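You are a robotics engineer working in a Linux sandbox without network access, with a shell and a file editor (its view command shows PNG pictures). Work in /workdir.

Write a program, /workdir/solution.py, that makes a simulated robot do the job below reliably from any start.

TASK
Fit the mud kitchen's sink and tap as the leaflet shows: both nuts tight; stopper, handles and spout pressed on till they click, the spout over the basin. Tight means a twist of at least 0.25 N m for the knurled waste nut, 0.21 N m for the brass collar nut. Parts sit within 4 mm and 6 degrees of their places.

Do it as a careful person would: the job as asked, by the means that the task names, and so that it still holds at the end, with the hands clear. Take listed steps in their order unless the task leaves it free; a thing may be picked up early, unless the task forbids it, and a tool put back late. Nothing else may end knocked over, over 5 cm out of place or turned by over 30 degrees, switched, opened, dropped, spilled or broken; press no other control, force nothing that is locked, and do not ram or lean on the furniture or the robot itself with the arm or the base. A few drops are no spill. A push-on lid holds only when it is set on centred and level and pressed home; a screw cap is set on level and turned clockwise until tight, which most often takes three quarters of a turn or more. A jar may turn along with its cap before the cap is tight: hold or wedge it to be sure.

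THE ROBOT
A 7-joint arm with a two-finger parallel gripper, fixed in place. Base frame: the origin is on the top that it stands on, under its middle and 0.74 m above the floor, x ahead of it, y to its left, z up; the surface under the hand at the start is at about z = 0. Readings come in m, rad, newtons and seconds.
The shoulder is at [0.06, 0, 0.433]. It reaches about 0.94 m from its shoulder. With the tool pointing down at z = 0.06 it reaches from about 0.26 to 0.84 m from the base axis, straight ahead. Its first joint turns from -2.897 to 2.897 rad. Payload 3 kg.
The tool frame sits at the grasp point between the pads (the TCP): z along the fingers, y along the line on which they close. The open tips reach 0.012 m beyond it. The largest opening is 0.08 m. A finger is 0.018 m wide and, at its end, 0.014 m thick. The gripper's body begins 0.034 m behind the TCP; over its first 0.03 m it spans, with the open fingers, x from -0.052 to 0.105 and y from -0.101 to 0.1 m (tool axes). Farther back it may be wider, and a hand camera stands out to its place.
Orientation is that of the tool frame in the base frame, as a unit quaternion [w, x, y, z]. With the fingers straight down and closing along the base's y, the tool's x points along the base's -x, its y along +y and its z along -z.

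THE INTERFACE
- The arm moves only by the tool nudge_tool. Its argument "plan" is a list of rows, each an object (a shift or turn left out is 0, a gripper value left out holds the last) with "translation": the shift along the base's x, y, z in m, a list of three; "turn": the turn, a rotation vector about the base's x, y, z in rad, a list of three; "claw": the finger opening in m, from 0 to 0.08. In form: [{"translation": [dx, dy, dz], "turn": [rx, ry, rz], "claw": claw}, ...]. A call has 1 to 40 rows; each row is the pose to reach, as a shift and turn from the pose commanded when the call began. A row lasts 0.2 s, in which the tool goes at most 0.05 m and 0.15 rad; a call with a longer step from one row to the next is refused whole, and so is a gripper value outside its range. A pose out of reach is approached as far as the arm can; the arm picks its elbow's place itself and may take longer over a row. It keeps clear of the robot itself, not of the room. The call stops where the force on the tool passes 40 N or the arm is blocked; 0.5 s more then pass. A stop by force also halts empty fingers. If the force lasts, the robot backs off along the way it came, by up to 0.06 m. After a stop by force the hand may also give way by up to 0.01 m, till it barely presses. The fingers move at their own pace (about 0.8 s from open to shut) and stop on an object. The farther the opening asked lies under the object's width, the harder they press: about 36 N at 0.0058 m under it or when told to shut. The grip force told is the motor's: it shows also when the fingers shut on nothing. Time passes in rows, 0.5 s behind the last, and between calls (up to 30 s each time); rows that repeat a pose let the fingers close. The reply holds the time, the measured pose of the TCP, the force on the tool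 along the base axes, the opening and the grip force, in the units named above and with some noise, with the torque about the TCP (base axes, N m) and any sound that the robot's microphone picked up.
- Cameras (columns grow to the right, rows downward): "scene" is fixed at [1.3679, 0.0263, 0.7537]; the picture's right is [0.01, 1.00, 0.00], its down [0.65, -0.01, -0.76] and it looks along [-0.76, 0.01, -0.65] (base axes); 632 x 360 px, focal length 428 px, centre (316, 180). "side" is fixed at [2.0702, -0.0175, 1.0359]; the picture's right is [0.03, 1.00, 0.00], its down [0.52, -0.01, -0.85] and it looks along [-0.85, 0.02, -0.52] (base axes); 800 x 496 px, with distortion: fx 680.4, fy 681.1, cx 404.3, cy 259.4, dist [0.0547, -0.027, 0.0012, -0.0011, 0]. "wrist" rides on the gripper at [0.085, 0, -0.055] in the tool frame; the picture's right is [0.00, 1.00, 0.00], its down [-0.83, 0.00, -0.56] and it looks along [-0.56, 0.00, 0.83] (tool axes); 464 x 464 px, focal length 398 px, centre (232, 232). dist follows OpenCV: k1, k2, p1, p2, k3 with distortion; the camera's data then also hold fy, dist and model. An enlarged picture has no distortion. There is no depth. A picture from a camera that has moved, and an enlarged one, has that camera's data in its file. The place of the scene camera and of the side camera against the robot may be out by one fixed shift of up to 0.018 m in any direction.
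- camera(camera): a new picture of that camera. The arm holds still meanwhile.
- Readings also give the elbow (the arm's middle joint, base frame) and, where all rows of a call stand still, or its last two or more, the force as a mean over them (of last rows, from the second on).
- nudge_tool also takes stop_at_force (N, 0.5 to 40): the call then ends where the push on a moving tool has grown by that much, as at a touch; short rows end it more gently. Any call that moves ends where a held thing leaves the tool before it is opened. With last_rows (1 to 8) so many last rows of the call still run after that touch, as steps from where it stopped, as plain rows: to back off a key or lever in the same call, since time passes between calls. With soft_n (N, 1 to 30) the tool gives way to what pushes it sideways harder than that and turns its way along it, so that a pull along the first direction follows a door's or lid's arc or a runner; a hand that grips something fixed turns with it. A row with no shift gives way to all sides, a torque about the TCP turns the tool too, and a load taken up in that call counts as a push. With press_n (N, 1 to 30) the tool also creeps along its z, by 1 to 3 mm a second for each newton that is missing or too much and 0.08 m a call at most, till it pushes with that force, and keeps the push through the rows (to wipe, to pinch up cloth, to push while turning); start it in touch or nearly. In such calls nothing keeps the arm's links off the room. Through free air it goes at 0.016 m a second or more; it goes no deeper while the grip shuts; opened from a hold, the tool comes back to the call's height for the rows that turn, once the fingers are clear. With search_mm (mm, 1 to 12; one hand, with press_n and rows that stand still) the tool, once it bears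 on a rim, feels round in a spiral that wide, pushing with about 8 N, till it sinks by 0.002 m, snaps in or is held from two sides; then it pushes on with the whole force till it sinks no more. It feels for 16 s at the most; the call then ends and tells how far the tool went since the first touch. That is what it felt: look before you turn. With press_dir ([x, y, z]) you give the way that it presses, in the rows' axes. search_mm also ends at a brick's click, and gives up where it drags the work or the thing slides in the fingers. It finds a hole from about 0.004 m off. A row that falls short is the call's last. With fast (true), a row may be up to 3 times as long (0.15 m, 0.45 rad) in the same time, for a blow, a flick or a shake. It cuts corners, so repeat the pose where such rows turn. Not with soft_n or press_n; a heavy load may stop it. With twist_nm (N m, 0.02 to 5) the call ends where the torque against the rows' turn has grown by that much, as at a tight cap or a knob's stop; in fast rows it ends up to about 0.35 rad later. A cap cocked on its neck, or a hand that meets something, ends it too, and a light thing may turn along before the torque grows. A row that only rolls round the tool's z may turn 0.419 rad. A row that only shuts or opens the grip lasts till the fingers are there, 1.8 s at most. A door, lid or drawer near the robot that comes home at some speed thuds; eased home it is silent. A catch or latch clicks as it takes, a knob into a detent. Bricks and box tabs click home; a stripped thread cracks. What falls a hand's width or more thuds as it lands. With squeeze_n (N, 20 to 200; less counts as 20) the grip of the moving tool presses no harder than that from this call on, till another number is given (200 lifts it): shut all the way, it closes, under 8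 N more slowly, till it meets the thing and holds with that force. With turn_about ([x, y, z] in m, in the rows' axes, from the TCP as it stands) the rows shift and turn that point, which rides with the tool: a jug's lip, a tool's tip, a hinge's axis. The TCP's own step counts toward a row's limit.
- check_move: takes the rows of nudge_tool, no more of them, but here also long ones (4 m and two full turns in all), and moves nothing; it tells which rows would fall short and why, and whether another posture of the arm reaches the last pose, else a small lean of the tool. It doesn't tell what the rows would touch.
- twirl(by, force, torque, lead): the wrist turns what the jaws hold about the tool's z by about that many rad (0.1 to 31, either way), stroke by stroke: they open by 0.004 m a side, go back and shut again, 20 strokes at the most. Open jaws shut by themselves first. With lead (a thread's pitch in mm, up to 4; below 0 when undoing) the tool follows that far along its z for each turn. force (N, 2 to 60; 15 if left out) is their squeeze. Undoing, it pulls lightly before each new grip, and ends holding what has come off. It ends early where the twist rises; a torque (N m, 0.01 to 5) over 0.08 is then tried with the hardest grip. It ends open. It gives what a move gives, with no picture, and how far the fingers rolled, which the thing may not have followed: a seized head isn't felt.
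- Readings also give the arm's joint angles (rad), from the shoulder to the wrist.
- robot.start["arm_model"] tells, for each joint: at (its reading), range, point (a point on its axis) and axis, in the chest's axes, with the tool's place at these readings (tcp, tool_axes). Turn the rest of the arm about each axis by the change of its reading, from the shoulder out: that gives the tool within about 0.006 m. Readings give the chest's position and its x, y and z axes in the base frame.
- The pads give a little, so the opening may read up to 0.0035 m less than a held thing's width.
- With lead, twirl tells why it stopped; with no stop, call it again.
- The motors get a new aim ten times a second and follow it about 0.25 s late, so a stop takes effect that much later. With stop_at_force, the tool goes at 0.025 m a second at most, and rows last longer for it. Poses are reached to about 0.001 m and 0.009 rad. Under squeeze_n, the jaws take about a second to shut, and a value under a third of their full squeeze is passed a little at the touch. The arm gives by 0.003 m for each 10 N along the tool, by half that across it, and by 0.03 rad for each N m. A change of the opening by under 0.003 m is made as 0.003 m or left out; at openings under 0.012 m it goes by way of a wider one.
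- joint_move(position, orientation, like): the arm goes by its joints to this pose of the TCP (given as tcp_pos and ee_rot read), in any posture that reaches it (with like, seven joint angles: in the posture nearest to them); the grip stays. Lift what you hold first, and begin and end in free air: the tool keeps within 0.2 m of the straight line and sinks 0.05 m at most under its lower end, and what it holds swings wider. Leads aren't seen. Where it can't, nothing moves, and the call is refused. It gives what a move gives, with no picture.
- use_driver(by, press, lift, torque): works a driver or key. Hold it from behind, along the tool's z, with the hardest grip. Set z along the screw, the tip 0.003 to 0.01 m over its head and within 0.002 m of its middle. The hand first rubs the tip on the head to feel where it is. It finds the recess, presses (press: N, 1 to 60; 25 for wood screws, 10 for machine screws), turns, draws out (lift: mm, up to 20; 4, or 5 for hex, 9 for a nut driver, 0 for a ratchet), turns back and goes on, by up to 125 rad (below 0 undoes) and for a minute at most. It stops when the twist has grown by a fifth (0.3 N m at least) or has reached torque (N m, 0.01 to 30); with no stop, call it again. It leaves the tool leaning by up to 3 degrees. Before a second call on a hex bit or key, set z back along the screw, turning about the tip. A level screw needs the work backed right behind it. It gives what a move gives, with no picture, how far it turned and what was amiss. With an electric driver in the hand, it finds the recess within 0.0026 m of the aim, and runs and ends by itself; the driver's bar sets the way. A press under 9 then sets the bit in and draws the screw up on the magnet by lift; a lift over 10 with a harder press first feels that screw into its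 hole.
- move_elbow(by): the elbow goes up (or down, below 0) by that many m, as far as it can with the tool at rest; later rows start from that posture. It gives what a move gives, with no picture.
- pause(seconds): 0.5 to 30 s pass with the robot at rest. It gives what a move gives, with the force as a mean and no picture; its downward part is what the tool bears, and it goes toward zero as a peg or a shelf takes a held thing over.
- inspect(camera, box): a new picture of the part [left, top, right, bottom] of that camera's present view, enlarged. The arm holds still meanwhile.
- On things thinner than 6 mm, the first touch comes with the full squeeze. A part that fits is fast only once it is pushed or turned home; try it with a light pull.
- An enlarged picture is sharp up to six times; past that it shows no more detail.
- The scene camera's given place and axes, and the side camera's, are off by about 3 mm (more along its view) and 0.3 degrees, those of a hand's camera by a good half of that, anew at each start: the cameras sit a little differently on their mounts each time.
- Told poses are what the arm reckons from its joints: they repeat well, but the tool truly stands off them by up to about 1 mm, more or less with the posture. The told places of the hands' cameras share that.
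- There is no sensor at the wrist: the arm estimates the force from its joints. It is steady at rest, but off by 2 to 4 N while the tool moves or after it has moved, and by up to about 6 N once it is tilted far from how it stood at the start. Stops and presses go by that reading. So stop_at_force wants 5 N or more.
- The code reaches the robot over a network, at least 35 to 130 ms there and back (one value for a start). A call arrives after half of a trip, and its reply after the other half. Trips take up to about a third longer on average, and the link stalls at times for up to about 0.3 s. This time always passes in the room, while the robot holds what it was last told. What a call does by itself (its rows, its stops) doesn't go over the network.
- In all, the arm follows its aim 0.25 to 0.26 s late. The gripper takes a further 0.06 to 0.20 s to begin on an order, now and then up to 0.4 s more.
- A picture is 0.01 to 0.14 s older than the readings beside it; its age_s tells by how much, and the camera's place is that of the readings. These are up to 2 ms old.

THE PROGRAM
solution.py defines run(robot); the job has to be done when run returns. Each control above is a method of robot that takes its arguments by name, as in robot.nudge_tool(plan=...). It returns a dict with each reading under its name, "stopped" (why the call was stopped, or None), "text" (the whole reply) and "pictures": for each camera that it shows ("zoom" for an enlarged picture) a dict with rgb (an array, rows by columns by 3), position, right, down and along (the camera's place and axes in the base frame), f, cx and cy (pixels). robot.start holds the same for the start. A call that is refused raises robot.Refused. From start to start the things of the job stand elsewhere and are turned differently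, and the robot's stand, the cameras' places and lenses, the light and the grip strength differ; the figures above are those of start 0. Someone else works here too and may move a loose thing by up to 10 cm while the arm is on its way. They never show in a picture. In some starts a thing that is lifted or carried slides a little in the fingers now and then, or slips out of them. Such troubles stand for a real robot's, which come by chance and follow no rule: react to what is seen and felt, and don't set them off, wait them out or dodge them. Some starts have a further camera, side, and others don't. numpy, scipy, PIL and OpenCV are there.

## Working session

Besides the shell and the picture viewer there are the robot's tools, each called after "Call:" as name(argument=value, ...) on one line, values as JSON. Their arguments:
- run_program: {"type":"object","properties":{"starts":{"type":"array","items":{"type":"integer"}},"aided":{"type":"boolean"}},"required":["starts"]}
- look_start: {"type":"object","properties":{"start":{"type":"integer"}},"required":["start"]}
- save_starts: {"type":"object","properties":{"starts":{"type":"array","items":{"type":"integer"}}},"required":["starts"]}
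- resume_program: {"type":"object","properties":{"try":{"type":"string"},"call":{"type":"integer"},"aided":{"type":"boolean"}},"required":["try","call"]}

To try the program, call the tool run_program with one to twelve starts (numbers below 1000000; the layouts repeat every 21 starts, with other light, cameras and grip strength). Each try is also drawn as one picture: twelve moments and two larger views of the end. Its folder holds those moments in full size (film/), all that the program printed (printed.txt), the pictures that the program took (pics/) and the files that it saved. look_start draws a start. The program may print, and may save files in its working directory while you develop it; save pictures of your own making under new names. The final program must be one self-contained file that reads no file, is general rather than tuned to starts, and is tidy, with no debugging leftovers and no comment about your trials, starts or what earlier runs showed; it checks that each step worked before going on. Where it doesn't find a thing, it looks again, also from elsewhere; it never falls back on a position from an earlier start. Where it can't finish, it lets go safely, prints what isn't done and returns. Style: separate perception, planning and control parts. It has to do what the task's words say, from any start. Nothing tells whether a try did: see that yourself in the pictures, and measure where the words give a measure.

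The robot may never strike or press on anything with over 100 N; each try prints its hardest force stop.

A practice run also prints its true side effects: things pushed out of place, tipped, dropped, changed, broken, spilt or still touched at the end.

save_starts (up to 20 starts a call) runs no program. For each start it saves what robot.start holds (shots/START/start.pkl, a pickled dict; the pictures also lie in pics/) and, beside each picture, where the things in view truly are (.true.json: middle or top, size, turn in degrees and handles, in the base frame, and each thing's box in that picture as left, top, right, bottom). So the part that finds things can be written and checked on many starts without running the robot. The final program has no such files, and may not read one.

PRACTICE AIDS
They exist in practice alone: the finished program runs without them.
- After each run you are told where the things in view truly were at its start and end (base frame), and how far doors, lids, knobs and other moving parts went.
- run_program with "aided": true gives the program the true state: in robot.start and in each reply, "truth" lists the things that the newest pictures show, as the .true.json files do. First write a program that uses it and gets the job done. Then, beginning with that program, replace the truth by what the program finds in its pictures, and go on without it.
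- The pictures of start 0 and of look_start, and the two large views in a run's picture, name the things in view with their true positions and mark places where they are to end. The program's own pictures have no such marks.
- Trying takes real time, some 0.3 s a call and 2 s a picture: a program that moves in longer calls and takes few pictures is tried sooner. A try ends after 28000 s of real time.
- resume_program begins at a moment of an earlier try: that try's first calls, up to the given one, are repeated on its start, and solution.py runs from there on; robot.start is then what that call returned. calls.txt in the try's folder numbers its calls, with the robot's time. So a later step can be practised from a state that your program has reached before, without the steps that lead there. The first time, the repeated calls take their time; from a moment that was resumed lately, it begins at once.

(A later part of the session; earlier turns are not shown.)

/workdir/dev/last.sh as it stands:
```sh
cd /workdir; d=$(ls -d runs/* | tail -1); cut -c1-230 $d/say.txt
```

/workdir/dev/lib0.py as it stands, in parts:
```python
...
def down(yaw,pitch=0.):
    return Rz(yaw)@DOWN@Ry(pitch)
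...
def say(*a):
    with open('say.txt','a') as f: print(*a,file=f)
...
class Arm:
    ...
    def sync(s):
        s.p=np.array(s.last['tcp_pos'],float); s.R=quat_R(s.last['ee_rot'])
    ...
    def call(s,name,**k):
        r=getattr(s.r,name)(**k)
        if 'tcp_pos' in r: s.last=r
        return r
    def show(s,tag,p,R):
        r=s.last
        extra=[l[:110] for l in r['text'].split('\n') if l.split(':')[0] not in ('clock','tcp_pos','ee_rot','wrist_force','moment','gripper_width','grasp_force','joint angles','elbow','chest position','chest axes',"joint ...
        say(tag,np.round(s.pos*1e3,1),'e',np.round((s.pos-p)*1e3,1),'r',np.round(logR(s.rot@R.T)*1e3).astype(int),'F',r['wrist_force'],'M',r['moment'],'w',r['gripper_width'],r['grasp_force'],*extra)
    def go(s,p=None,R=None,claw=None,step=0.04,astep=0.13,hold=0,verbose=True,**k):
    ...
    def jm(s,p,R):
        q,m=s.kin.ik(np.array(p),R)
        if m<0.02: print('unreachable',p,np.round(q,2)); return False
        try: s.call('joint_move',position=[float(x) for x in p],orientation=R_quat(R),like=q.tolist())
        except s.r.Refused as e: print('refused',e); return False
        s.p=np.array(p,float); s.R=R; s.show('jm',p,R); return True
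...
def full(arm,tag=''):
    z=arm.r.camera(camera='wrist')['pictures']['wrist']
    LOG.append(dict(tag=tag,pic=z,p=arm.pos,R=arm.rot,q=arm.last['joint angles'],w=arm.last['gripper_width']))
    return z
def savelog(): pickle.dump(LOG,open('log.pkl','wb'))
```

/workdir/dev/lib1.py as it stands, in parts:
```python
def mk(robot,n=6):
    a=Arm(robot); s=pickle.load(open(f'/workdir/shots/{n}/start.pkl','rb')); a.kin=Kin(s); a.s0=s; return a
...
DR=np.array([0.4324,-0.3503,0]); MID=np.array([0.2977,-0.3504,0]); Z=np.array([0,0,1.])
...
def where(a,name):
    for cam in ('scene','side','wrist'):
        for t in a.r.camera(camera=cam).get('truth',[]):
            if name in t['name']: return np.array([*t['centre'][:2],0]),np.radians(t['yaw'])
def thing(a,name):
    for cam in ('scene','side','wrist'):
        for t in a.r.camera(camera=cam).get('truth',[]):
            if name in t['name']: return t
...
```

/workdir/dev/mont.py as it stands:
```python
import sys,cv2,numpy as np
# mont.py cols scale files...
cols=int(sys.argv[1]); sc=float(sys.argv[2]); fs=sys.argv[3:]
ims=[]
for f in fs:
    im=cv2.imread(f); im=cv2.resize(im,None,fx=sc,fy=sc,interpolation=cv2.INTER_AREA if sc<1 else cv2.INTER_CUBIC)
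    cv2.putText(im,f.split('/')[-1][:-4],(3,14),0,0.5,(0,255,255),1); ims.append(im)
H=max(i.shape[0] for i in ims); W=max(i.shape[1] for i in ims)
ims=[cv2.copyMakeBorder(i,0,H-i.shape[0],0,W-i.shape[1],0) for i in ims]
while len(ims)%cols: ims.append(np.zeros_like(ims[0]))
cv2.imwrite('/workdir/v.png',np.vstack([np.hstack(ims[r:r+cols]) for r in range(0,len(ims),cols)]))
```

View /workdir/v.png

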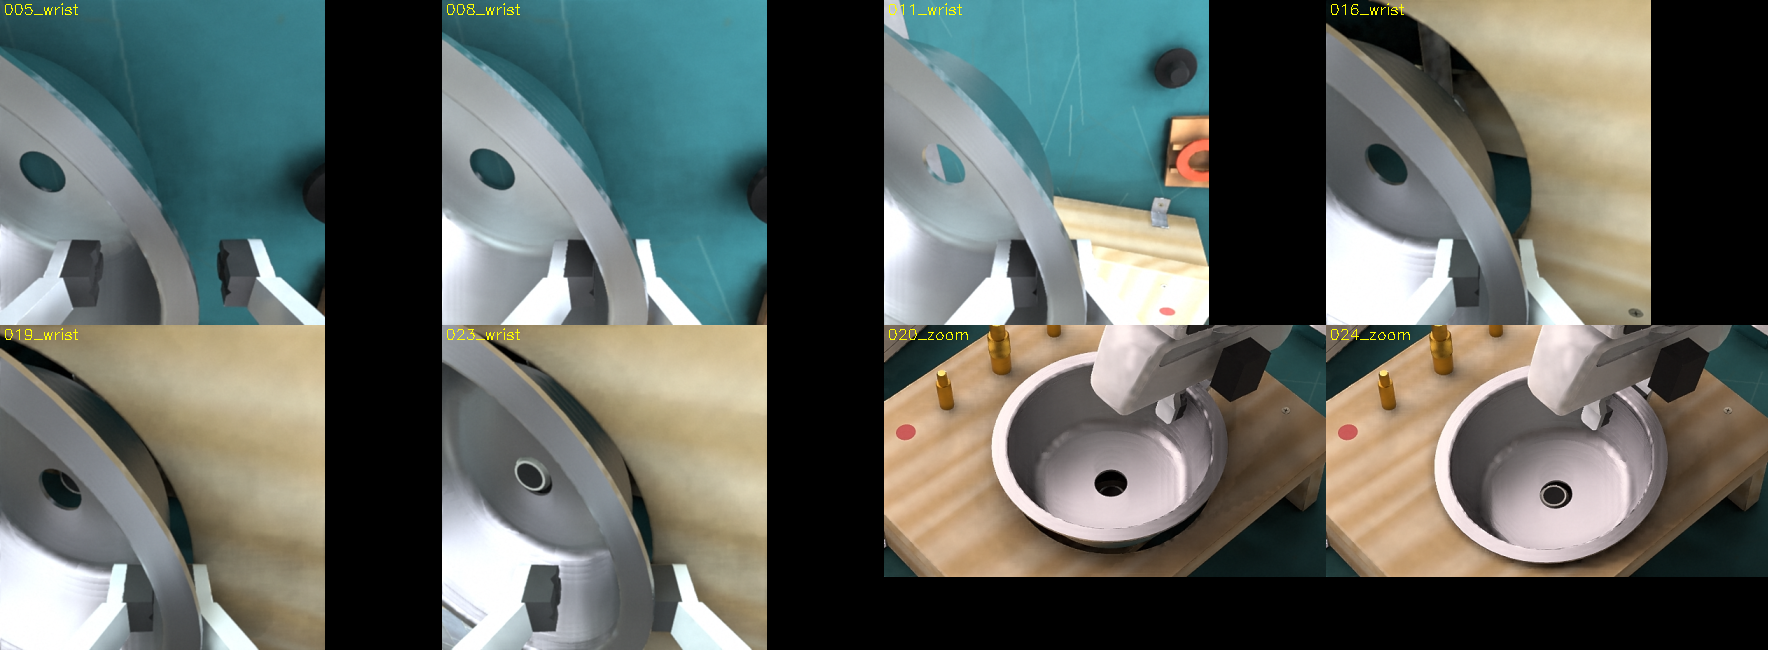

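```bash
cd /workdir/dev; cat >> lib1.py <<'E'
def pick(a,name,yaw,ztip,opening,close=0.0,squeeze=None,off=(0,0,0),zs=0.16):
    P,_=where(a,name); R=down(yaw); first=True
    for i in range(3):
        if first: a.jm(P+off+Z*0.22,R); first=False
        a.go(P+off+Z*(ztip+0.05),R,claw=opening,verbose=False); full(a,name+' above')
        a.go(P+off+Z*(ztip+0.012),step=0.01,hold=1,stop_at_force=8); P2,_=where(a,name)
        if np.linalg.norm(P2-P)<0.002: break
        a.go(a.p+Z*0.05,verbose=False); P=P2
    full(a,name+' pre')
    a.go(claw=close,hold=5,**({'squeeze_n':squeeze} if squeeze else {})); full(a,name+' shut')
    a.go(P+off+Z*zs,step=0.02,hold=1); full(a,name+' lift'); say(thing(a,name))
E
cat > e1.py <<'E'
def run(robot):
    a=mk(robot)
    a.go(a.p+Z*0.001,verbose=False)
    y=a.R[:,1]; p=a.p.copy()
    rows=[{'translation':[0,0,0.33*(w-0.005)/2],'claw':w} for w in (0.015,0.025,0.035,0.045,0.045,0.045)]
    a.call('nudge_tool',plan=rows); a.sync(); a.show('open',a.p,a.R); say(thing(a,'basin')); full(a,'open')
    a.go(a.p+Z*0.1); say(thing(a,'basin'))
    pick(a,'seal',np.pi/2-0.0,0.017,0.065,close=0.046)
    savelog()
E
cat lib0.py lib1.py e1.py > ../solution.py
```

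```text
(no output)
```

Call:
resume_program(try="runs/011_start6", call=17, aided=true)

```text
start 6: the program ran to its end; ended at 37 s after 18 calls; force stops 0; side effects: sk seal is still touched; picture: runs/012_start6/film.png
truly, at the start (base frame, m): small steel basin middle [0.474, -0.654, 0.031], turned 86.0 degrees; red waste seal middle [0.289, -0.59, 0.018], turned 98.0 degrees; black tap gasket middle [0.292, -0.055, 0.023], turned 82.0 degrees; chrome tap bridge middle [0.396, 0.01, 0.01], turned 95.0 degrees; knurled waste nut middle [0.259, -0.696, 0.009], turned 88.0 degrees; black sink stopper middle [0.333, -0.673, 0.015], turned 124.0 degrees; brass collar nut middle [0.517, -0.129, 0.007], turned 101.0 degrees; red tap handle middle [0.483, -0.052, 0.013], turned 47.0 degrees; blue tap handle middle [0.524, 0.028, 0.013], turned 120.0 degrees; swan neck spout middle [0.252, 0.01, 0.069], turned -8.0 degrees; leaflet middle [0.065, -0.417, 0.133], turned 100.0 degrees; ribbed seal rest middle [0.289, -0.59, 0.008], turned 98.0 degrees
truly, at the end (base frame, m): small steel basin middle [0.434, -0.348, 0.067], turned -2.0 degrees; red waste seal middle [0.29, -0.59, 0.149], turned 99.0 degrees; black tap gasket middle [0.292, -0.055, 0.023], turned 82.0 degrees; chrome tap bridge middle [0.396, 0.01, 0.01], turned 95.0 degrees; knurled waste nut middle [0.259, -0.696, 0.009], turned 88.0 degrees; black sink stopper middle [0.333, -0.673, 0.015], turned 124.0 degrees; brass collar nut middle [0.517, -0.129, 0.007], turned 101.0 degrees; red tap handle middle [0.483, -0.052, 0.013], turned 47.0 degrees; blue tap handle middle [0.524, 0.028, 0.013], turned 120.0 degrees; swan neck spout middle [0.252, 0.01, 0.069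], turned -8.0 degrees; ribbed seal rest middle [0.289, -0.59, 0.008], turned 98.0 degrees; leaflet middle [0.065, -0.417, 0.133], turned 100.0 degrees
```

```bash
cd /workdir; sh dev/last.sh; d=$(ls -d runs/* | tail -1); tail -12 $d/calls.txt | tr '\n' ';'; python3 dev/mont.py 5 0.7 $(ls $d/pics/*wrist.png | tail -5)
```

```text
open [ 433.7 -276.3  118.5] e [0. 0. 0.] r [0 0 0] F [1.7, 0.5, 1.4] M [-0.08, 0.19, -0.04] w 0.0451 0.7
{'name': 'small steel basin', 'centre': [0.431, -0.342, 0.083], 'size': [0.182, 0.182, 0.061], 'yaw': -6.0, 'tilt': 4, 'foot_top_z': [0.046, 0.119]}
go [ 434.1 -276.7  219. ] e [ 0.4 -0.4  0.5] r [ 4 -2  2] F [1.8, 1.3, 0.5] M [-0.21, 0.25, -0.02] w 0.0451 0.1
{'name': 'small steel basin', 'centre': [0.434, -0.348, 0.067], 'size': [0.182, 0.182, 0.061], 'yaw': -2.0, 'tilt': 0, 'foot_top_z': [0.036, 0.097]}
jm [ 289.4 -590.3  219.7] e [ 0.4 -0.3 -0.3] r [0 3 1] F [3.2, 2.0, 1.4] M [-0.2, 0.21, 0.02] w 0.0451 0.0
go [ 288.8 -589.7   28.6] e [-0.2  0.3 -0.4] r [-1 -1  1] F [0.4, 0.4, 1.7] M [-0.19, -0.13, 0.1] w 0.0651 0.0
go [ 288.8 -589.8   28.9] e [-0.2  0.2 -0.1] r [-1 -1  0] F [0.3, 0.5, 1.8] M [-0.16, -0.14, 0.09] w 0.0462 0.0
go [ 288.9 -589.7  160.3] e [-0.1  0.3  0.3] r [-1 -1  0] F [2.0, 1.4, 1.1] M [-0.2, 0.09, 0.06] w 0.0462 0.0
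{'name': 'red waste seal', 'centre': [0.29, -0.59, 0.149], 'size': [0.048, 0.048, 0.004], 'yaw': 99.0, 'tilt': 0, 'foot_top_z': [0.147, 0.151]}
24 23.9 s camera;25 27.7 s joint_move;26 29.1 s nudge_tool;27 29.1 s camera;28 31.4 s nudge_tool;29 31.5 s camera;30 31.5 s camera;31 34.9 s nudge_tool;32 34.9 s camera;33 37.1 s nudge_tool;34 37.2 s camera;35 37.2 s camera;
```

View /workdir/v.png

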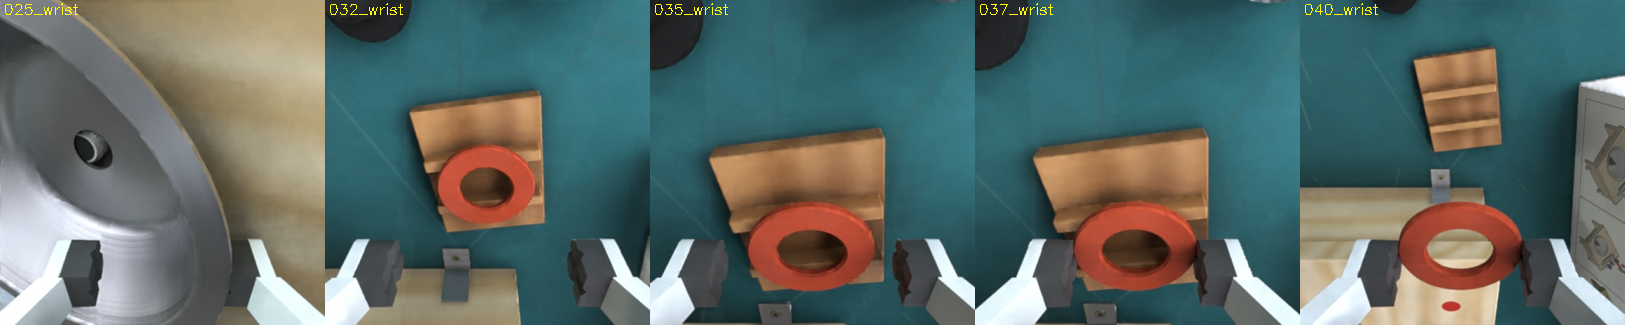

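```bash
cd /workdir/dev; cat > e1.py <<'E'
def run(robot):
    a=mk(robot)
    a.jm(DR+Z*0.2,down(0.)); 
    a.go(DR+[-0.0005,0,0.10],hold=1); full(a,'seal hover'); say(thing(a,'seal'))
    a.go(DR+[-0.0005,0,0.075],hold=1); full(a,'seal hover2')
    a.go(DR+[-0.0005,0,0.045],step=0.003,stop_at_force=6); full(a,'seal down'); say(thing(a,'seal'))
    a.go(claw=0.056,hold=4); full(a,'seal open'); say(thing(a,'seal'))
    a.go(a.p+Z*0.13)
    pick(a,'waste nut',-1.3,0.009,0.066)
    a.jm(DR+Z*0.22,down(0.)); 
    a.go(DR+[0,0,0.10],hold=1); full(a,'nut hover'); t=thing(a,'waste nut'); say(t)
    a.go(DR+[0,0,0.08],hold=1); full(a,'nut hover2')
    a.go(DR+[0,0,0.05],step=0.003,stop_at_force=6); full(a,'nut down'); say(thing(a,'waste nut'))
    savelog()
E
cat lib0.py lib1.py e1.py > ../solution.py
```

```text
(no output)
```

Call:
resume_program(try="runs/012_start6", call=33, aided=true)

```text
start 6: the program ran to its end; ended at 67 s after 34 calls; force stops 0; side effects: sk waste is still touched; picture: runs/013_start6/film.png
truly, at the start (base frame, m): small steel basin middle [0.474, -0.654, 0.031], turned 86.0 degrees; red waste seal middle [0.289, -0.59, 0.018], turned 98.0 degrees; black tap gasket middle [0.292, -0.055, 0.023], turned 82.0 degrees; chrome tap bridge middle [0.396, 0.01, 0.01], turned 95.0 degrees; knurled waste nut middle [0.259, -0.696, 0.009], turned 88.0 degrees; black sink stopper middle [0.333, -0.673, 0.015], turned 124.0 degrees; brass collar nut middle [0.517, -0.129, 0.007], turned 101.0 degrees; red tap handle middle [0.483, -0.052, 0.013], turned 47.0 degrees; blue tap handle middle [0.524, 0.028, 0.013], turned 120.0 degrees; swan neck spout middle [0.252, 0.01, 0.069], turned -8.0 degrees; leaflet middle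 [0.065, -0.417, 0.133], turned 100.0 degrees; ribbed seal rest middle [0.289, -0.59, 0.008], turned 98.0 degrees
truly, at the end (base frame, m): small steel basin middle [0.434, -0.349, 0.067], turned -2.0 degrees; red waste seal middle [0.433, -0.35, 0.049], turned 8.0 degrees; black tap gasket middle [0.292, -0.055, 0.023], turned 82.0 degrees; chrome tap bridge middle [0.396, 0.01, 0.01], turned 95.0 degrees; knurled waste nut middle [0.433, -0.35, 0.06], turned 164.0 degrees; black sink stopper middle [0.333, -0.673, 0.015], turned 124.0 degrees; brass collar nut middle [0.517, -0.129, 0.007], turned 101.0 degrees; red tap handle middle [0.483, -0.052, 0.013], turned 47.0 degrees; blue tap handle middle [0.524, 0.028, 0.013], turned 120.0 degrees; swan neck spout middle [0.252, 0.01, 0.069], turned -8.0 degrees; ribbed seal rest middle [0.289, -0.59, 0.008], turned 98.0 degrees; tap parts board middle [0.274, -0.032, 0.015], turned 82.0 degrees; leaflet middle [0.065, -0.417, 0.133], turned 100.0 degrees
```

```bash
cd /workdir; sh dev/last.sh; d=$(ls -d runs/* | tail -1); tail -6 $d/calls.txt | tr '\n' ';'; python3 dev/mont.py 6 0.65 $(ls $d/pics/*wrist.png | tail -11)
```

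```text
jm [ 432.3 -350.1  200.7] e [-0.1  0.2  0.7] r [0 0 6] F [0.3, 0.6, -0.6] M [-0.14, -0.06, 0.1] w 0.0462 0.2
go [ 432.  -350.8   99.8] e [ 0.1 -0.5 -0.2] r [ 0 -2 -4] F [1.9, 2.0, 1.8] M [-0.27, 0.07, 0.09] w 0.0462 0.9
{'name': 'red waste seal', 'centre': [0.432, -0.351, 0.089], 'size': [0.048, 0.048, 0.004], 'yaw': 9.0, 'tilt': 0, 'foot_top_z': [0.086, 0.091]}
go [ 431.5 -350.2   75.2] e [-0.4  0.1  0.2] r [ 0 -2 -2] F [2.6, 1.1, 0.6] M [-0.18, 0.16, 0.04] w 0.0462 0.9
go [ 431.7 -350.2   62.8] e [-0.2  0.1 17.8] r [ 0 -2 -4] F [1.4, 0.8, 1.7] M [-0.14, 0.11, 0.06] w 0.0462 0.5 stopped in row 6: the force on the tool changed by as much as was asked; the commanded pose now lies on the ro
{'name': 'red waste seal', 'centre': [0.431, -0.35, 0.052], 'size': [0.048, 0.048, 0.004], 'yaw': 9.0, 'tilt': 0, 'foot_top_z': [0.049, 0.054]}
go [ 431.7 -350.2   62.8] e [0. 0. 0.] r [0 0 0] F [1.4, 0.8, 1.9] M [-0.12, 0.11, 0.05] w 0.0562 0.0
{'name': 'red waste seal', 'centre': [0.432, -0.35, 0.049], 'size': [0.048, 0.048, 0.004], 'yaw': 9.0, 'tilt': 7, 'foot_top_z': [0.043, 0.054]}
go [ 431.3 -350.1  192.8] e [-0.4  0.1  0. ] r [0 0 2] F [1.5, 2.0, 0.4] M [-0.34, 0.02, -0.03] w 0.0562 0.1
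jm [ 259.4 -695.7  219.9] e [ 0.4  0.3 -0.1] r [ 2 -1  1] F [1.9, 2.5, -0.2] M [-0.41, 0.1, 0.0] w 0.0562 0.1
go [ 259.6 -696.    21. ] e [0.6 0.  0. ] r [ 2 -1  1] F [0.5, -0.4, 1.2] M [0.09, 0.05, 0.09] w 0.0662 0.2
go [ 259.6 -696.    21.1] e [0.6 0.  0.1] r [ 2 -1  1] F [0.6, -0.4, 1.3] M [0.09, 0.03, 0.09] w 0.044 31.2
go [ 259.2 -695.9  159.9] e [ 0.2  0.1 -0.1] r [ 2 -1  1] F [1.4, 2.1, 0.6] M [-0.22, -0.12, 0.07] w 0.044 30.8
{'name': 'knurled waste nut', 'centre': [0.259, -0.695, 0.148], 'size': [0.046, 0.046, 0.018], 'yaw': 89.0, 'tilt': 0, 'foot_top_z': [0.139, 0.157]}
jm [ 432.7 -350.2  220.4] e [0.3 0.1 0.4] r [-2  4  4] F [1.1, 2.2, -1.5] M [-0.4, 0.09, 0.0] w 0.044 30.6
go [ 432.8 -350.3  100. ] e [0.4 0.  0. ] r [-2  4  0] F [1.7, 1.4, 0.3] M [-0.26, 0.07, -0.02] w 0.044 31.2
{'name': 'knurled waste nut', 'centre': [0.433, -0.35, 0.088], 'size': [0.046, 0.046, 0.018], 'yaw': 164.0, 'tilt': 0, 'foot_top_z': [0.079, 0.097]}
go [ 432.2 -350.    80.1] e [-0.2  0.3  0.1] r [-2  4  0] F [1.5, 2.5, 0.9] M [-0.33, 0.03, -0.01] w 0.044 31.1
go [ 433.2 -350.    72.3] e [ 0.8  0.3 22.3] r [-2  2  0] F [2.0, 2.1, 2.6] M [-0.26, 0.07, 0.03] w 0.044 30.9 stopped in row 5: the force on the tool changed by as much as was asked; the commanded pose now lies on the ro
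{'name': 'knurled waste nut', 'centre': [0.433, -0.35, 0.06], 'size': [0.046, 0.046, 0.018], 'yaw': 164.0, 'tilt': 0, 'foot_top_z': [0.051, 0.07]}
62 64.3 s camera;63 65.3 s nudge_tool;64 65.3 s camera;65 66.9 s nudge_tool;66 66.9 s camera;67 67.0 s camera;
```

View /workdir/v.png

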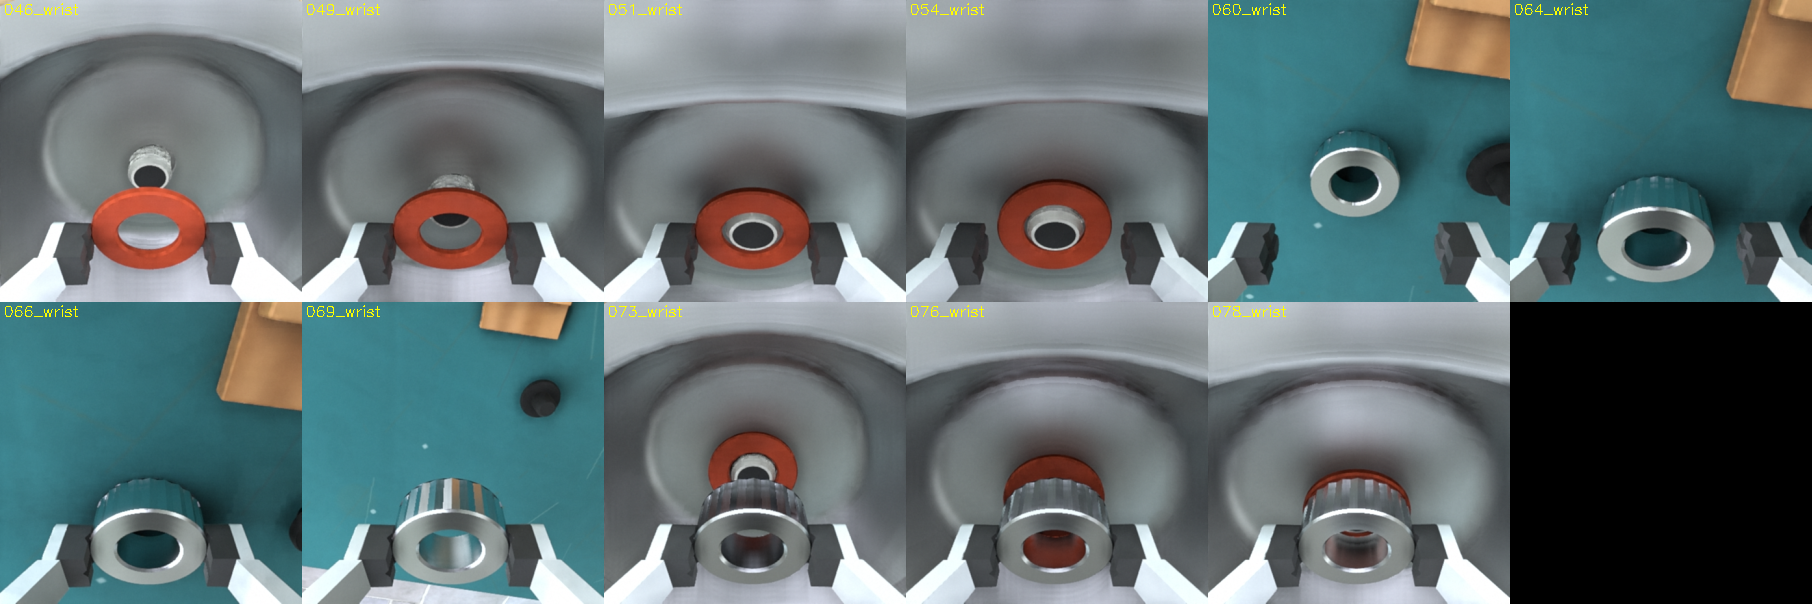

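```bash
cd /workdir; ls; ls dev runs; cat dev/lib0.py; cat dev/lib1.py; cat dev/e1.py
```

```text
dev
m_scene0.png
m_scene1.png
pics
runs
shots
solution.py
start0
tools_show.py
v.png
dev:
c6.npy
e1.py
last.sh
lib0.py
lib1.py
m1.py
m2.py
m3.py
m4.py
m5.py
mont.py
vis0.py

runs:
002_start13
003_start13
004_start6
005_start6
006_start6
007_start6
008_start6
009_start6
010_start6
011_start6
012_start6
013_start6
import numpy as np, cv2, json, pickle, time
from scipy.spatial.transform import Rotation as Rot

def quat_R(q): return Rot.from_quat([q[1],q[2],q[3],q[0]]).as_matrix()
def R_quat(R):
    q=Rot.from_matrix(R).as_quat(); return [float(q[3]),float(q[0]),float(q[1]),float(q[2])]
def rv(w): return cv2.Rodrigues(np.asarray(w,float))[0]
def logR(R): return Rot.from_matrix(R).as_rotvec()
def Rz(a): return rv([0,0,a])
def Ry(a): return rv([0,a,0])
def wrap(a): return (a+np.pi)%(2*np.pi)-np.pi
DOWN=np.diag([-1.,1,-1])
def down(yaw,pitch=0.):
    return Rz(yaw)@DOWN@Ry(pitch)
CAM_P=np.array([0.085,0,-0.055]); CAM_A=np.array([-0.5625,0,0.8268])
def say(*a):
    with open('say.txt','a') as f: print(*a,file=f)
class Kin:
    def __init__(s,start):
        m=start['arm_model']; s.q0=np.array(m['at']); s.lim=np.array(m['range'])
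        o=np.array(start['chest position']); s.pt=np.array(m['point'])+o; s.ax=np.array(m['axis']); s.ax/=np.linalg.norm(s.ax,axis=1)[:,None]
        s.p0=np.array(m['tcp'])+o; s.R0=quat_R(start['ee_rot']); s.sh=s.pt[0]
    def fk(s,q):
        R=np.eye(3); t=np.zeros(3); A=[];P=[]
        for i in range(7):
            A.append(R@s.ax[i]); P.append(R@s.pt[i]+t)
            Ri=rv(s.ax[i]*(q[i]-s.q0[i])); t=t+R@(s.pt[i]-Ri@s.pt[i]); R=R@Ri
        p=R@s.p0+t; A=np.array(A)
        return p,R@s.R0,np.vstack([np.cross(A,p-np.array(P)).T,A.T])
    def az(s,p): return np.arctan2(p[1]-s.sh[1],p[0]-s.sh[0])
    def ik(s,p,R):
        az=s.az(p); yaw=np.arctan2(-R[0,1],R[1,1]); q7=wrap(az-yaw+0.785)-0.785
        q=np.array([az,0.2,0,2.0,0,0.9,q7]); k=[0,1,3,4,5,6]
        for it in range(40):
            pp,RR,J=s.fk(q); e=np.r_[p-pp,logR(R@RR.T)]
            if np.abs(e).max()<1e-4: return q,np.minimum(q-s.lim[:,0],s.lim[:,1]-q).min()
            d=np.linalg.solve(J[:,k].T@J[:,k]+1e-4*np.eye(6),J[:,k].T@e); q[k]+=d*min(1,0.4/np.abs(d).max())
        return q,-1.
class Arm:
    def __init__(s,robot):
        s.r=robot; s.last=robot.start; s.sync()
        s.kin=Kin(robot.start) if 'arm_model' in robot.start else None
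    def sync(s):
        s.p=np.array(s.last['tcp_pos'],float); s.R=quat_R(s.last['ee_rot'])
    @property
    def pos(s): return np.array(s.last['tcp_pos'],float)
    @property
    def rot(s): return quat_R(s.last['ee_rot'])
    def call(s,name,**k):
        r=getattr(s.r,name)(**k)
        if 'tcp_pos' in r: s.last=r
        return r
    def show(s,tag,p,R):
        r=s.last
        extra=[l[:110] for l in r['text'].split('\n') if l.split(':')[0] not in ('clock','tcp_pos','ee_rot','wrist_force','moment','gripper_width','grasp_force','joint angles','elbow','chest position','chest axes',"joints allow a turn about the tool's z of",'mean force','stops so far')]
        say(tag,np.round(s.pos*1e3,1),'e',np.round((s.pos-p)*1e3,1),'r',np.round(logR(s.rot@R.T)*1e3).astype(int),'F',r['wrist_force'],'M',r['moment'],'w',r['gripper_width'],r['grasp_force'],*extra)
    def go(s,p=None,R=None,claw=None,step=0.04,astep=0.13,hold=0,verbose=True,**k):
        p=s.p.copy() if p is None else np.array(p,float); R=s.R if R is None else R
        while True:
            d=p-s.p; w=logR(R@s.R.T)
            n=max(1,int(np.ceil(max(np.linalg.norm(d)/step,np.linalg.norm(w)/astep))))
            m=min(n,40-hold)
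            rows=[{'translation':(d*i/n).tolist(),'turn':(w*i/n).tolist()} for i in range(1,m+1)]
            rows+=[dict(rows[-1]) for _ in range(hold if m==n else 0)]
            if claw is not None:
                for r in rows: r['claw']=claw
            r=s.call('nudge_tool',plan=rows,**k)
            s.p=s.p+d*m/n; s.R=rv(w*m/n)@s.R
            if r['stopped'] or np.linalg.norm(s.p-s.pos)>0.012:
                s.sync(); break
            if m==n: break
        if verbose: s.show('go',p,R)
        return r
    def jm(s,p,R):
        q,m=s.kin.ik(np.array(p),R)
        if m<0.02: print('unreachable',p,np.round(q,2)); return False
        try: s.call('joint_move',position=[float(x) for x in p],orientation=R_quat(R),like=q.tolist())
        except s.r.Refused as e: print('refused',e); return False
        s.p=np.array(p,float); s.R=R; s.show('jm',p,R); return True
    def look_pose(s,target,dist,yaw,pitch):
        R=down(yaw,pitch); c=np.array(target)-R@CAM_A*dist
        return c-R@CAM_P,R
def project(pic,P):
    d=np.asarray(P,float)-pic['position']; z=d@pic['along']
    return np.stack([pic['cx']+pic['f']*(d@pic['right'])/z,pic['cy']+pic['f']*(d@pic['down'])/z],-1)
def wcam(arm):
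    R=arm.rot
    return dict(position=arm.pos+R@CAM_P,right=R[:,1],along=R@CAM_A,down=np.cross(R@CAM_A,R[:,1]),f=397.8,cx=232,cy=232)
LOG=[]
def zoom(arm,P,half,tag=''):
    pic=wcam(arm)
    u,v=project(pic,P); h=half*pic['f']/((np.array(P)-pic['position'])@pic['along'])
    h=min(h,231); u=np.clip(u,h,464-h); v=np.clip(v,h,464-h)
    z=arm.r.inspect(camera='wrist',box=[int(u-h),int(v-h),int(u-h)+int(2*h),int(v-h)+int(2*h)])['pictures']['zoom']
    LOG.append(dict(tag=tag,pic=z,p=arm.pos,R=arm.rot,q=arm.last['joint angles'],w=arm.last['gripper_width']))
    return z
def full(arm,tag=''):
    z=arm.r.camera(camera='wrist')['pictures']['wrist']
    LOG.append(dict(tag=tag,pic=z,p=arm.pos,R=arm.rot,q=arm.last['joint angles'],w=arm.last['gripper_width']))
    return z
def savelog(): pickle.dump(LOG,open('log.pkl','wb'))
def mk(robot,n=6):
    a=Arm(robot); s=pickle.load(open(f'/workdir/shots/{n}/start.pkl','rb')); a.kin=Kin(s); a.s0=s; return a
def watch(a,P,half,cam='scene'):
    sc=a.s0['pictures'][cam]; u,v=project(sc,P); h=half*sc['f']/((np.array(P)-sc['position'])@sc['along'])
    H,W=sc['rgb'].shape[:2]
    a.r.inspect(camera=cam,box=[int(max(0,u-h*W/H)),int(max(0,v-h)),int(min(W,u+h*W/H)),int(min(H,v+h))])
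def truth(r,name):
    for t in r.get('truth',[]):
        if name in t['name']: say('   truth',t['name'],t['centre'],t['yaw'],t['tilt'],t['foot_top_z'])
def tr(a,name):
    r=a.r.camera(camera='scene'); truth(r,name)
DR=np.array([0.4324,-0.3503,0]); MID=np.array([0.2977,-0.3504,0]); Z=np.array([0,0,1.])
def unit(a): return np.array([np.cos(a),np.sin(a),0])
def where(a,name):
    for cam in ('scene','side','wrist'):
        for t in a.r.camera(camera=cam).get('truth',[]):
            if name in t['name']: return np.array([*t['centre'][:2],0]),np.radians(t['yaw'])
def thing(a,name):
    for cam in ('scene','side','wrist'):
        for t in a.r.camera(camera=cam).get('truth',[]):
            if name in t['name']: return t
def tiltR(az,th): return rv(np.cross(unit(az),Z)*np.radians(th))@down(az+np.pi/2)
def pick(a,name,yaw,ztip,opening,close=0.0,squeeze=None,off=(0,0,0),zs=0.16):
    P,_=where(a,name); R=down(yaw); first=True
    for i in range(3):
        if first: a.jm(P+off+Z*0.22,R); first=False
        a.go(P+off+Z*(ztip+0.05),R,claw=opening,verbose=False); full(a,name+' above')
        a.go(P+off+Z*(ztip+0.012),step=0.01,hold=1,stop_at_force=8); P2,_=where(a,name)
        if np.linalg.norm(P2-P)<0.002: break
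        a.go(a.p+Z*0.05,verbose=False); P=P2
    full(a,name+' pre')
    a.go(claw=close,hold=5,**({'squeeze_n':squeeze} if squeeze else {})); full(a,name+' shut')
    a.go(P+off+Z*zs,step=0.02,hold=1); full(a,name+' lift'); say(thing(a,name))
def run(robot):
    a=mk(robot)
    a.jm(DR+Z*0.2,down(0.)); 
    a.go(DR+[-0.0005,0,0.10],hold=1); full(a,'seal hover'); say(thing(a,'seal'))
    a.go(DR+[-0.0005,0,0.075],hold=1); full(a,'seal hover2')
    a.go(DR+[-0.0005,0,0.045],step=0.003,stop_at_force=6); full(a,'seal down'); say(thing(a,'seal'))
    a.go(claw=0.056,hold=4); full(a,'seal open'); say(thing(a,'seal'))
    a.go(a.p+Z*0.13)
    pick(a,'waste nut',-1.3,0.009,0.066)
    a.jm(DR+Z*0.22,down(0.)); 
    a.go(DR+[0,0,0.10],hold=1); full(a,'nut hover'); t=thing(a,'waste nut'); say(t)
    a.go(DR+[0,0,0.08],hold=1); full(a,'nut hover2')
    a.go(DR+[0,0,0.05],step=0.003,stop_at_force=6); full(a,'nut down'); say(thing(a,'waste nut'))
    savelog()
```

```bash
cd /workdir; cat dev/vis0.py; cat dev/mont.py; cat dev/last.sh; cat runs/013_start6/calls.txt | cut -c1-200 | tail -30
```

```text
from lib0 import *
from scipy.optimize import least_squares
from scipy.ndimage import gaussian_filter1d
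def corrected(e,c):
    """picture e with camera correction c (shift, turn in the camera's own axes)"""
    p=e['pic']; A=np.c_[p['right'],p['down'],p['along']]; u,_,vt=np.linalg.svd(A); A=u@vt
    B=A@rv(c[3:6]); return dict(p,position=p['position']+A@c[:3],right=B[:,0],down=B[:,1],along=B[:,2])
def circle(c,r,n=72):
    a=np.linspace(0,2*np.pi,n,endpoint=False); d=np.c_[np.cos(a),np.sin(a),0*a]
    return np.asarray(c)+r*d,np.c_[-np.sin(a),np.cos(a),0*a]
def edges(pic,P,T,reach,feat=None):
    uv=project(pic,P); t=project(pic,P+1e-4*T)-uv; t/=np.linalg.norm(t,axis=1)[:,None]; n=np.c_[-t[:,1],t[:,0]]
    s=np.arange(-reach-3,reach+3.01,0.5); Q=(uv[:,None]+s[None,:,None]*n[:,None]-0.5).astype(np.float32)
    im=pic['rgb'].astype(np.float32)
    if feat: im=feat(im).astype(np.float32)
    pr=cv2.remap(im,Q[...,0],Q[...,1],cv2.INTER_LINEAR,borderMode=cv2.BORDER_REPLICATE)
    g=gaussian_filter1d(pr,2,axis=1,order=1); g=np.linalg.norm(g,axis=2) if g.ndim==3 else np.abs(g)
    g[:,:5]=0; g[:,-5:]=0
    k=g.argmax(1); i=np.arange(len(k)); a,b,c=g[i,k-1],g[i,k],g[i,np.minimum(k+1,len(s)-1)]
    off=s[k]+0.25*(a-c)/np.minimum(a-2*b+c,-1e-6)
    ok=(uv>3).all(1)&(uv<461).all(1)&(b>1)
    return uv+off[:,None]*n,n,ok
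def fitcircle(pics,x0,reaches=(25,10,4,3),feat=None,fix=None):
    x=np.array(x0,float)
    for re in reaches:
        obs=[edges(p,*circle(x[:3],x[3]),re,feat) for p in pics]
        def res(y): return np.concatenate([(((project(p,circle(y[:3],y[3])[0])-o[0])*o[1]).sum(1))[o[2]] for p,o in zip(pics,obs)]+([[(y[i]-x0[i])*1e7 for i in fix]] if fix else []))
        r=least_squares(res,x,loss='cauchy',f_scale=re/4,x_scale=1e-3); x=r.x
    return x,np.median(np.abs(r.fun))
def draw(pic,curves,col=(0,255,0),im=None):
    im=pic['rgb'].copy() if im is None else im
    for P in curves:
        uv=project(pic,P)-0.5
        cv2.polylines(im,[np.round(uv*16).astype(np.int32)],True,col,1,cv2.LINE_AA,4)
    return im
def sheet(ims,cols,sc=1.0,out='/workdir/v.png'):
    ims=[cv2.resize(i,None,fx=sc,fy=sc,interpolation=cv2.INTER_AREA if sc<1 else cv2.INTER_CUBIC) for i in ims]
    H=max(i.shape[0] for i in ims); W=max(i.shape[1] for i in ims)
    ims=[cv2.copyMakeBorder(i,0,H-i.shape[0],0,W-i.shape[1],0) for i in ims]
    while len(ims)%cols: ims.append(np.zeros_like(ims[0]))
    cv2.imwrite(out,np.vstack([np.hstack(ims[r:r+cols]) for r in range(0,len(ims),cols)])[...,::-1])
def blob(pic,P,r,cls):
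    im=cv2.GaussianBlur(pic['rgb'].astype(np.float32),(0,0),1.5); R,G,B=im[...,0],im[...,1],im[...,2]
    m={'red':(R>1.45*G)&(R>1.45*B)&(G<1.25*B),'blue':(B>1.3*R)&(B>1.25*G),'drain':(im.mean(2)<75)&(np.abs(R-B)<14)}[cls]
    n,lab,st,ce=cv2.connectedComponentsWithStats(m.astype(np.uint8)); uv=project(pic,P)
    k=min([i for i in range(1,n) if st[i,4]>300],key=lambda i:np.hypot(*(ce[i]-uv)))
    u,v=ce[k]+0.5; d=pic['along']+pic['right']*(u-pic['cx'])/pic['f']+pic['down']*(v-pic['cy'])/pic['f']
    return pic['position']+d*(P[2]-pic['position'][2])/d[2]
def cam2(e,c):
    p=e['pic']; A=np.c_[p['right'],p['down'],p['along']]; u,_,vt=np.linalg.svd(A); A=u@vt
    B=rv(c[6:9])@A@rv(c[3:6]); return dict(p,position=e['p']+e['R']@(CAM_P+c[:3]),right=B[:,0],down=B[:,1],along=B[:,2])
ca=CAM_A/np.linalg.norm(CAM_A); MOUNT=np.c_[[0,1,0],np.cross(ca,[0,1,0]),ca]
C6=np.array([1.41,0.59,0.48,2.89,1.17,0.63,1.2,-0.31,-0.78])*1e-3; W6=np.array([.68,-.85,1.0])*1e-3
def cam3(p,c=C6,w=W6):
    A=np.c_[p['right'],p['down'],p['along']]; u,_,vt=np.linalg.svd(A); A=rv(c[6:9])@u@vt
    R=A@MOUNT.T; B=A@rv(c[3:6]); tcp=p['position']-w-R@CAM_P
    return dict(p,position=tcp+R@(CAM_P+c[:3]),right=B[:,0],down=B[:,1],along=B[:,2],tcp=tcp,R=R)
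def loadpic(run,n):
    import glob
    f=glob.glob(f'/workdir/runs/{run:03d}_*/pics/{n:03d}_*.png')[0]
    d={k:np.array(v) for k,v in json.load(open(f[:-3]+'json')).items()}; d['rgb']=cv2.imread(f)[...,::-1].copy(); return d
def ortho(pic,O,U,V,ur,vr,s):
    u=np.arange(ur[0],ur[1],s); v=np.arange(vr[0],vr[1],s); G=np.array(O)+u[None,:,None]*np.array(U)+v[:,None,None]*np.array(V)
    q=(project(pic,G)-0.5).astype(np.float32); return cv2.remap(pic['rgb'],q[...,0],q[...,1],cv2.INTER_CUBIC)
def plane(pic,u,v,z):
    d=pic['along']+pic['right']*(u-pic['cx'])/pic['f']+pic['down']*(v-pic['cy'])/pic['f']
    return pic['position']+d*(z-pic['position'][2])/d[2]
import sys,cv2,numpy as np
# mont.py cols scale files...
cols=int(sys.argv[1]); sc=float(sys.argv[2]); fs=sys.argv[3:]
ims=[]
for f in fs:
    im=cv2.imread(f); im=cv2.resize(im,None,fx=sc,fy=sc,interpolation=cv2.INTER_AREA if sc<1 else cv2.INTER_CUBIC)
    cv2.putText(im,f.split('/')[-1][:-4],(3,14),0,0.5,(0,255,255),1); ims.append(im)
H=max(i.shape[0] for i in ims); W=max(i.shape[1] for i in ims)
ims=[cv2.copyMakeBorder(i,0,H-i.shape[0],0,W-i.shape[1],0) for i in ims]
while len(ims)%cols: ims.append(np.zeros_like(ims[0]))
cv2.imwrite('/workdir/v.png',np.vstack([np.hstack(ims[r:r+cols]) for r in range(0,len(ims),cols)]))
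cd /workdir; d=$(ls -d runs/* | tail -1); cut -c1-230 $d/say.txt
38 43.0 s nudge_tool
39 43.0 s camera
40 44.8 s nudge_tool
41 44.8 s camera
42 44.9 s camera
43 46.7 s nudge_tool
44 46.7 s camera
45 46.8 s camera
46 48.1 s nudge_tool
47 48.2 s camera
48 51.2 s joint_move
49 52.9 s nudge_tool
50 53.0 s camera
51 55.2 s nudge_tool
52 55.3 s camera
53 55.3 s camera
54 58.3 s nudge_tool
55 58.3 s camera
56 60.5 s nudge_tool
57 60.5 s camera
58 60.6 s camera
59 62.9 s joint_move
60 64.2 s nudge_tool
61 64.3 s camera
62 64.3 s camera
63 65.3 s nudge_tool
64 65.3 s camera
65 66.9 s nudge_tool
66 66.9 s camera
67 67.0 s camera
```

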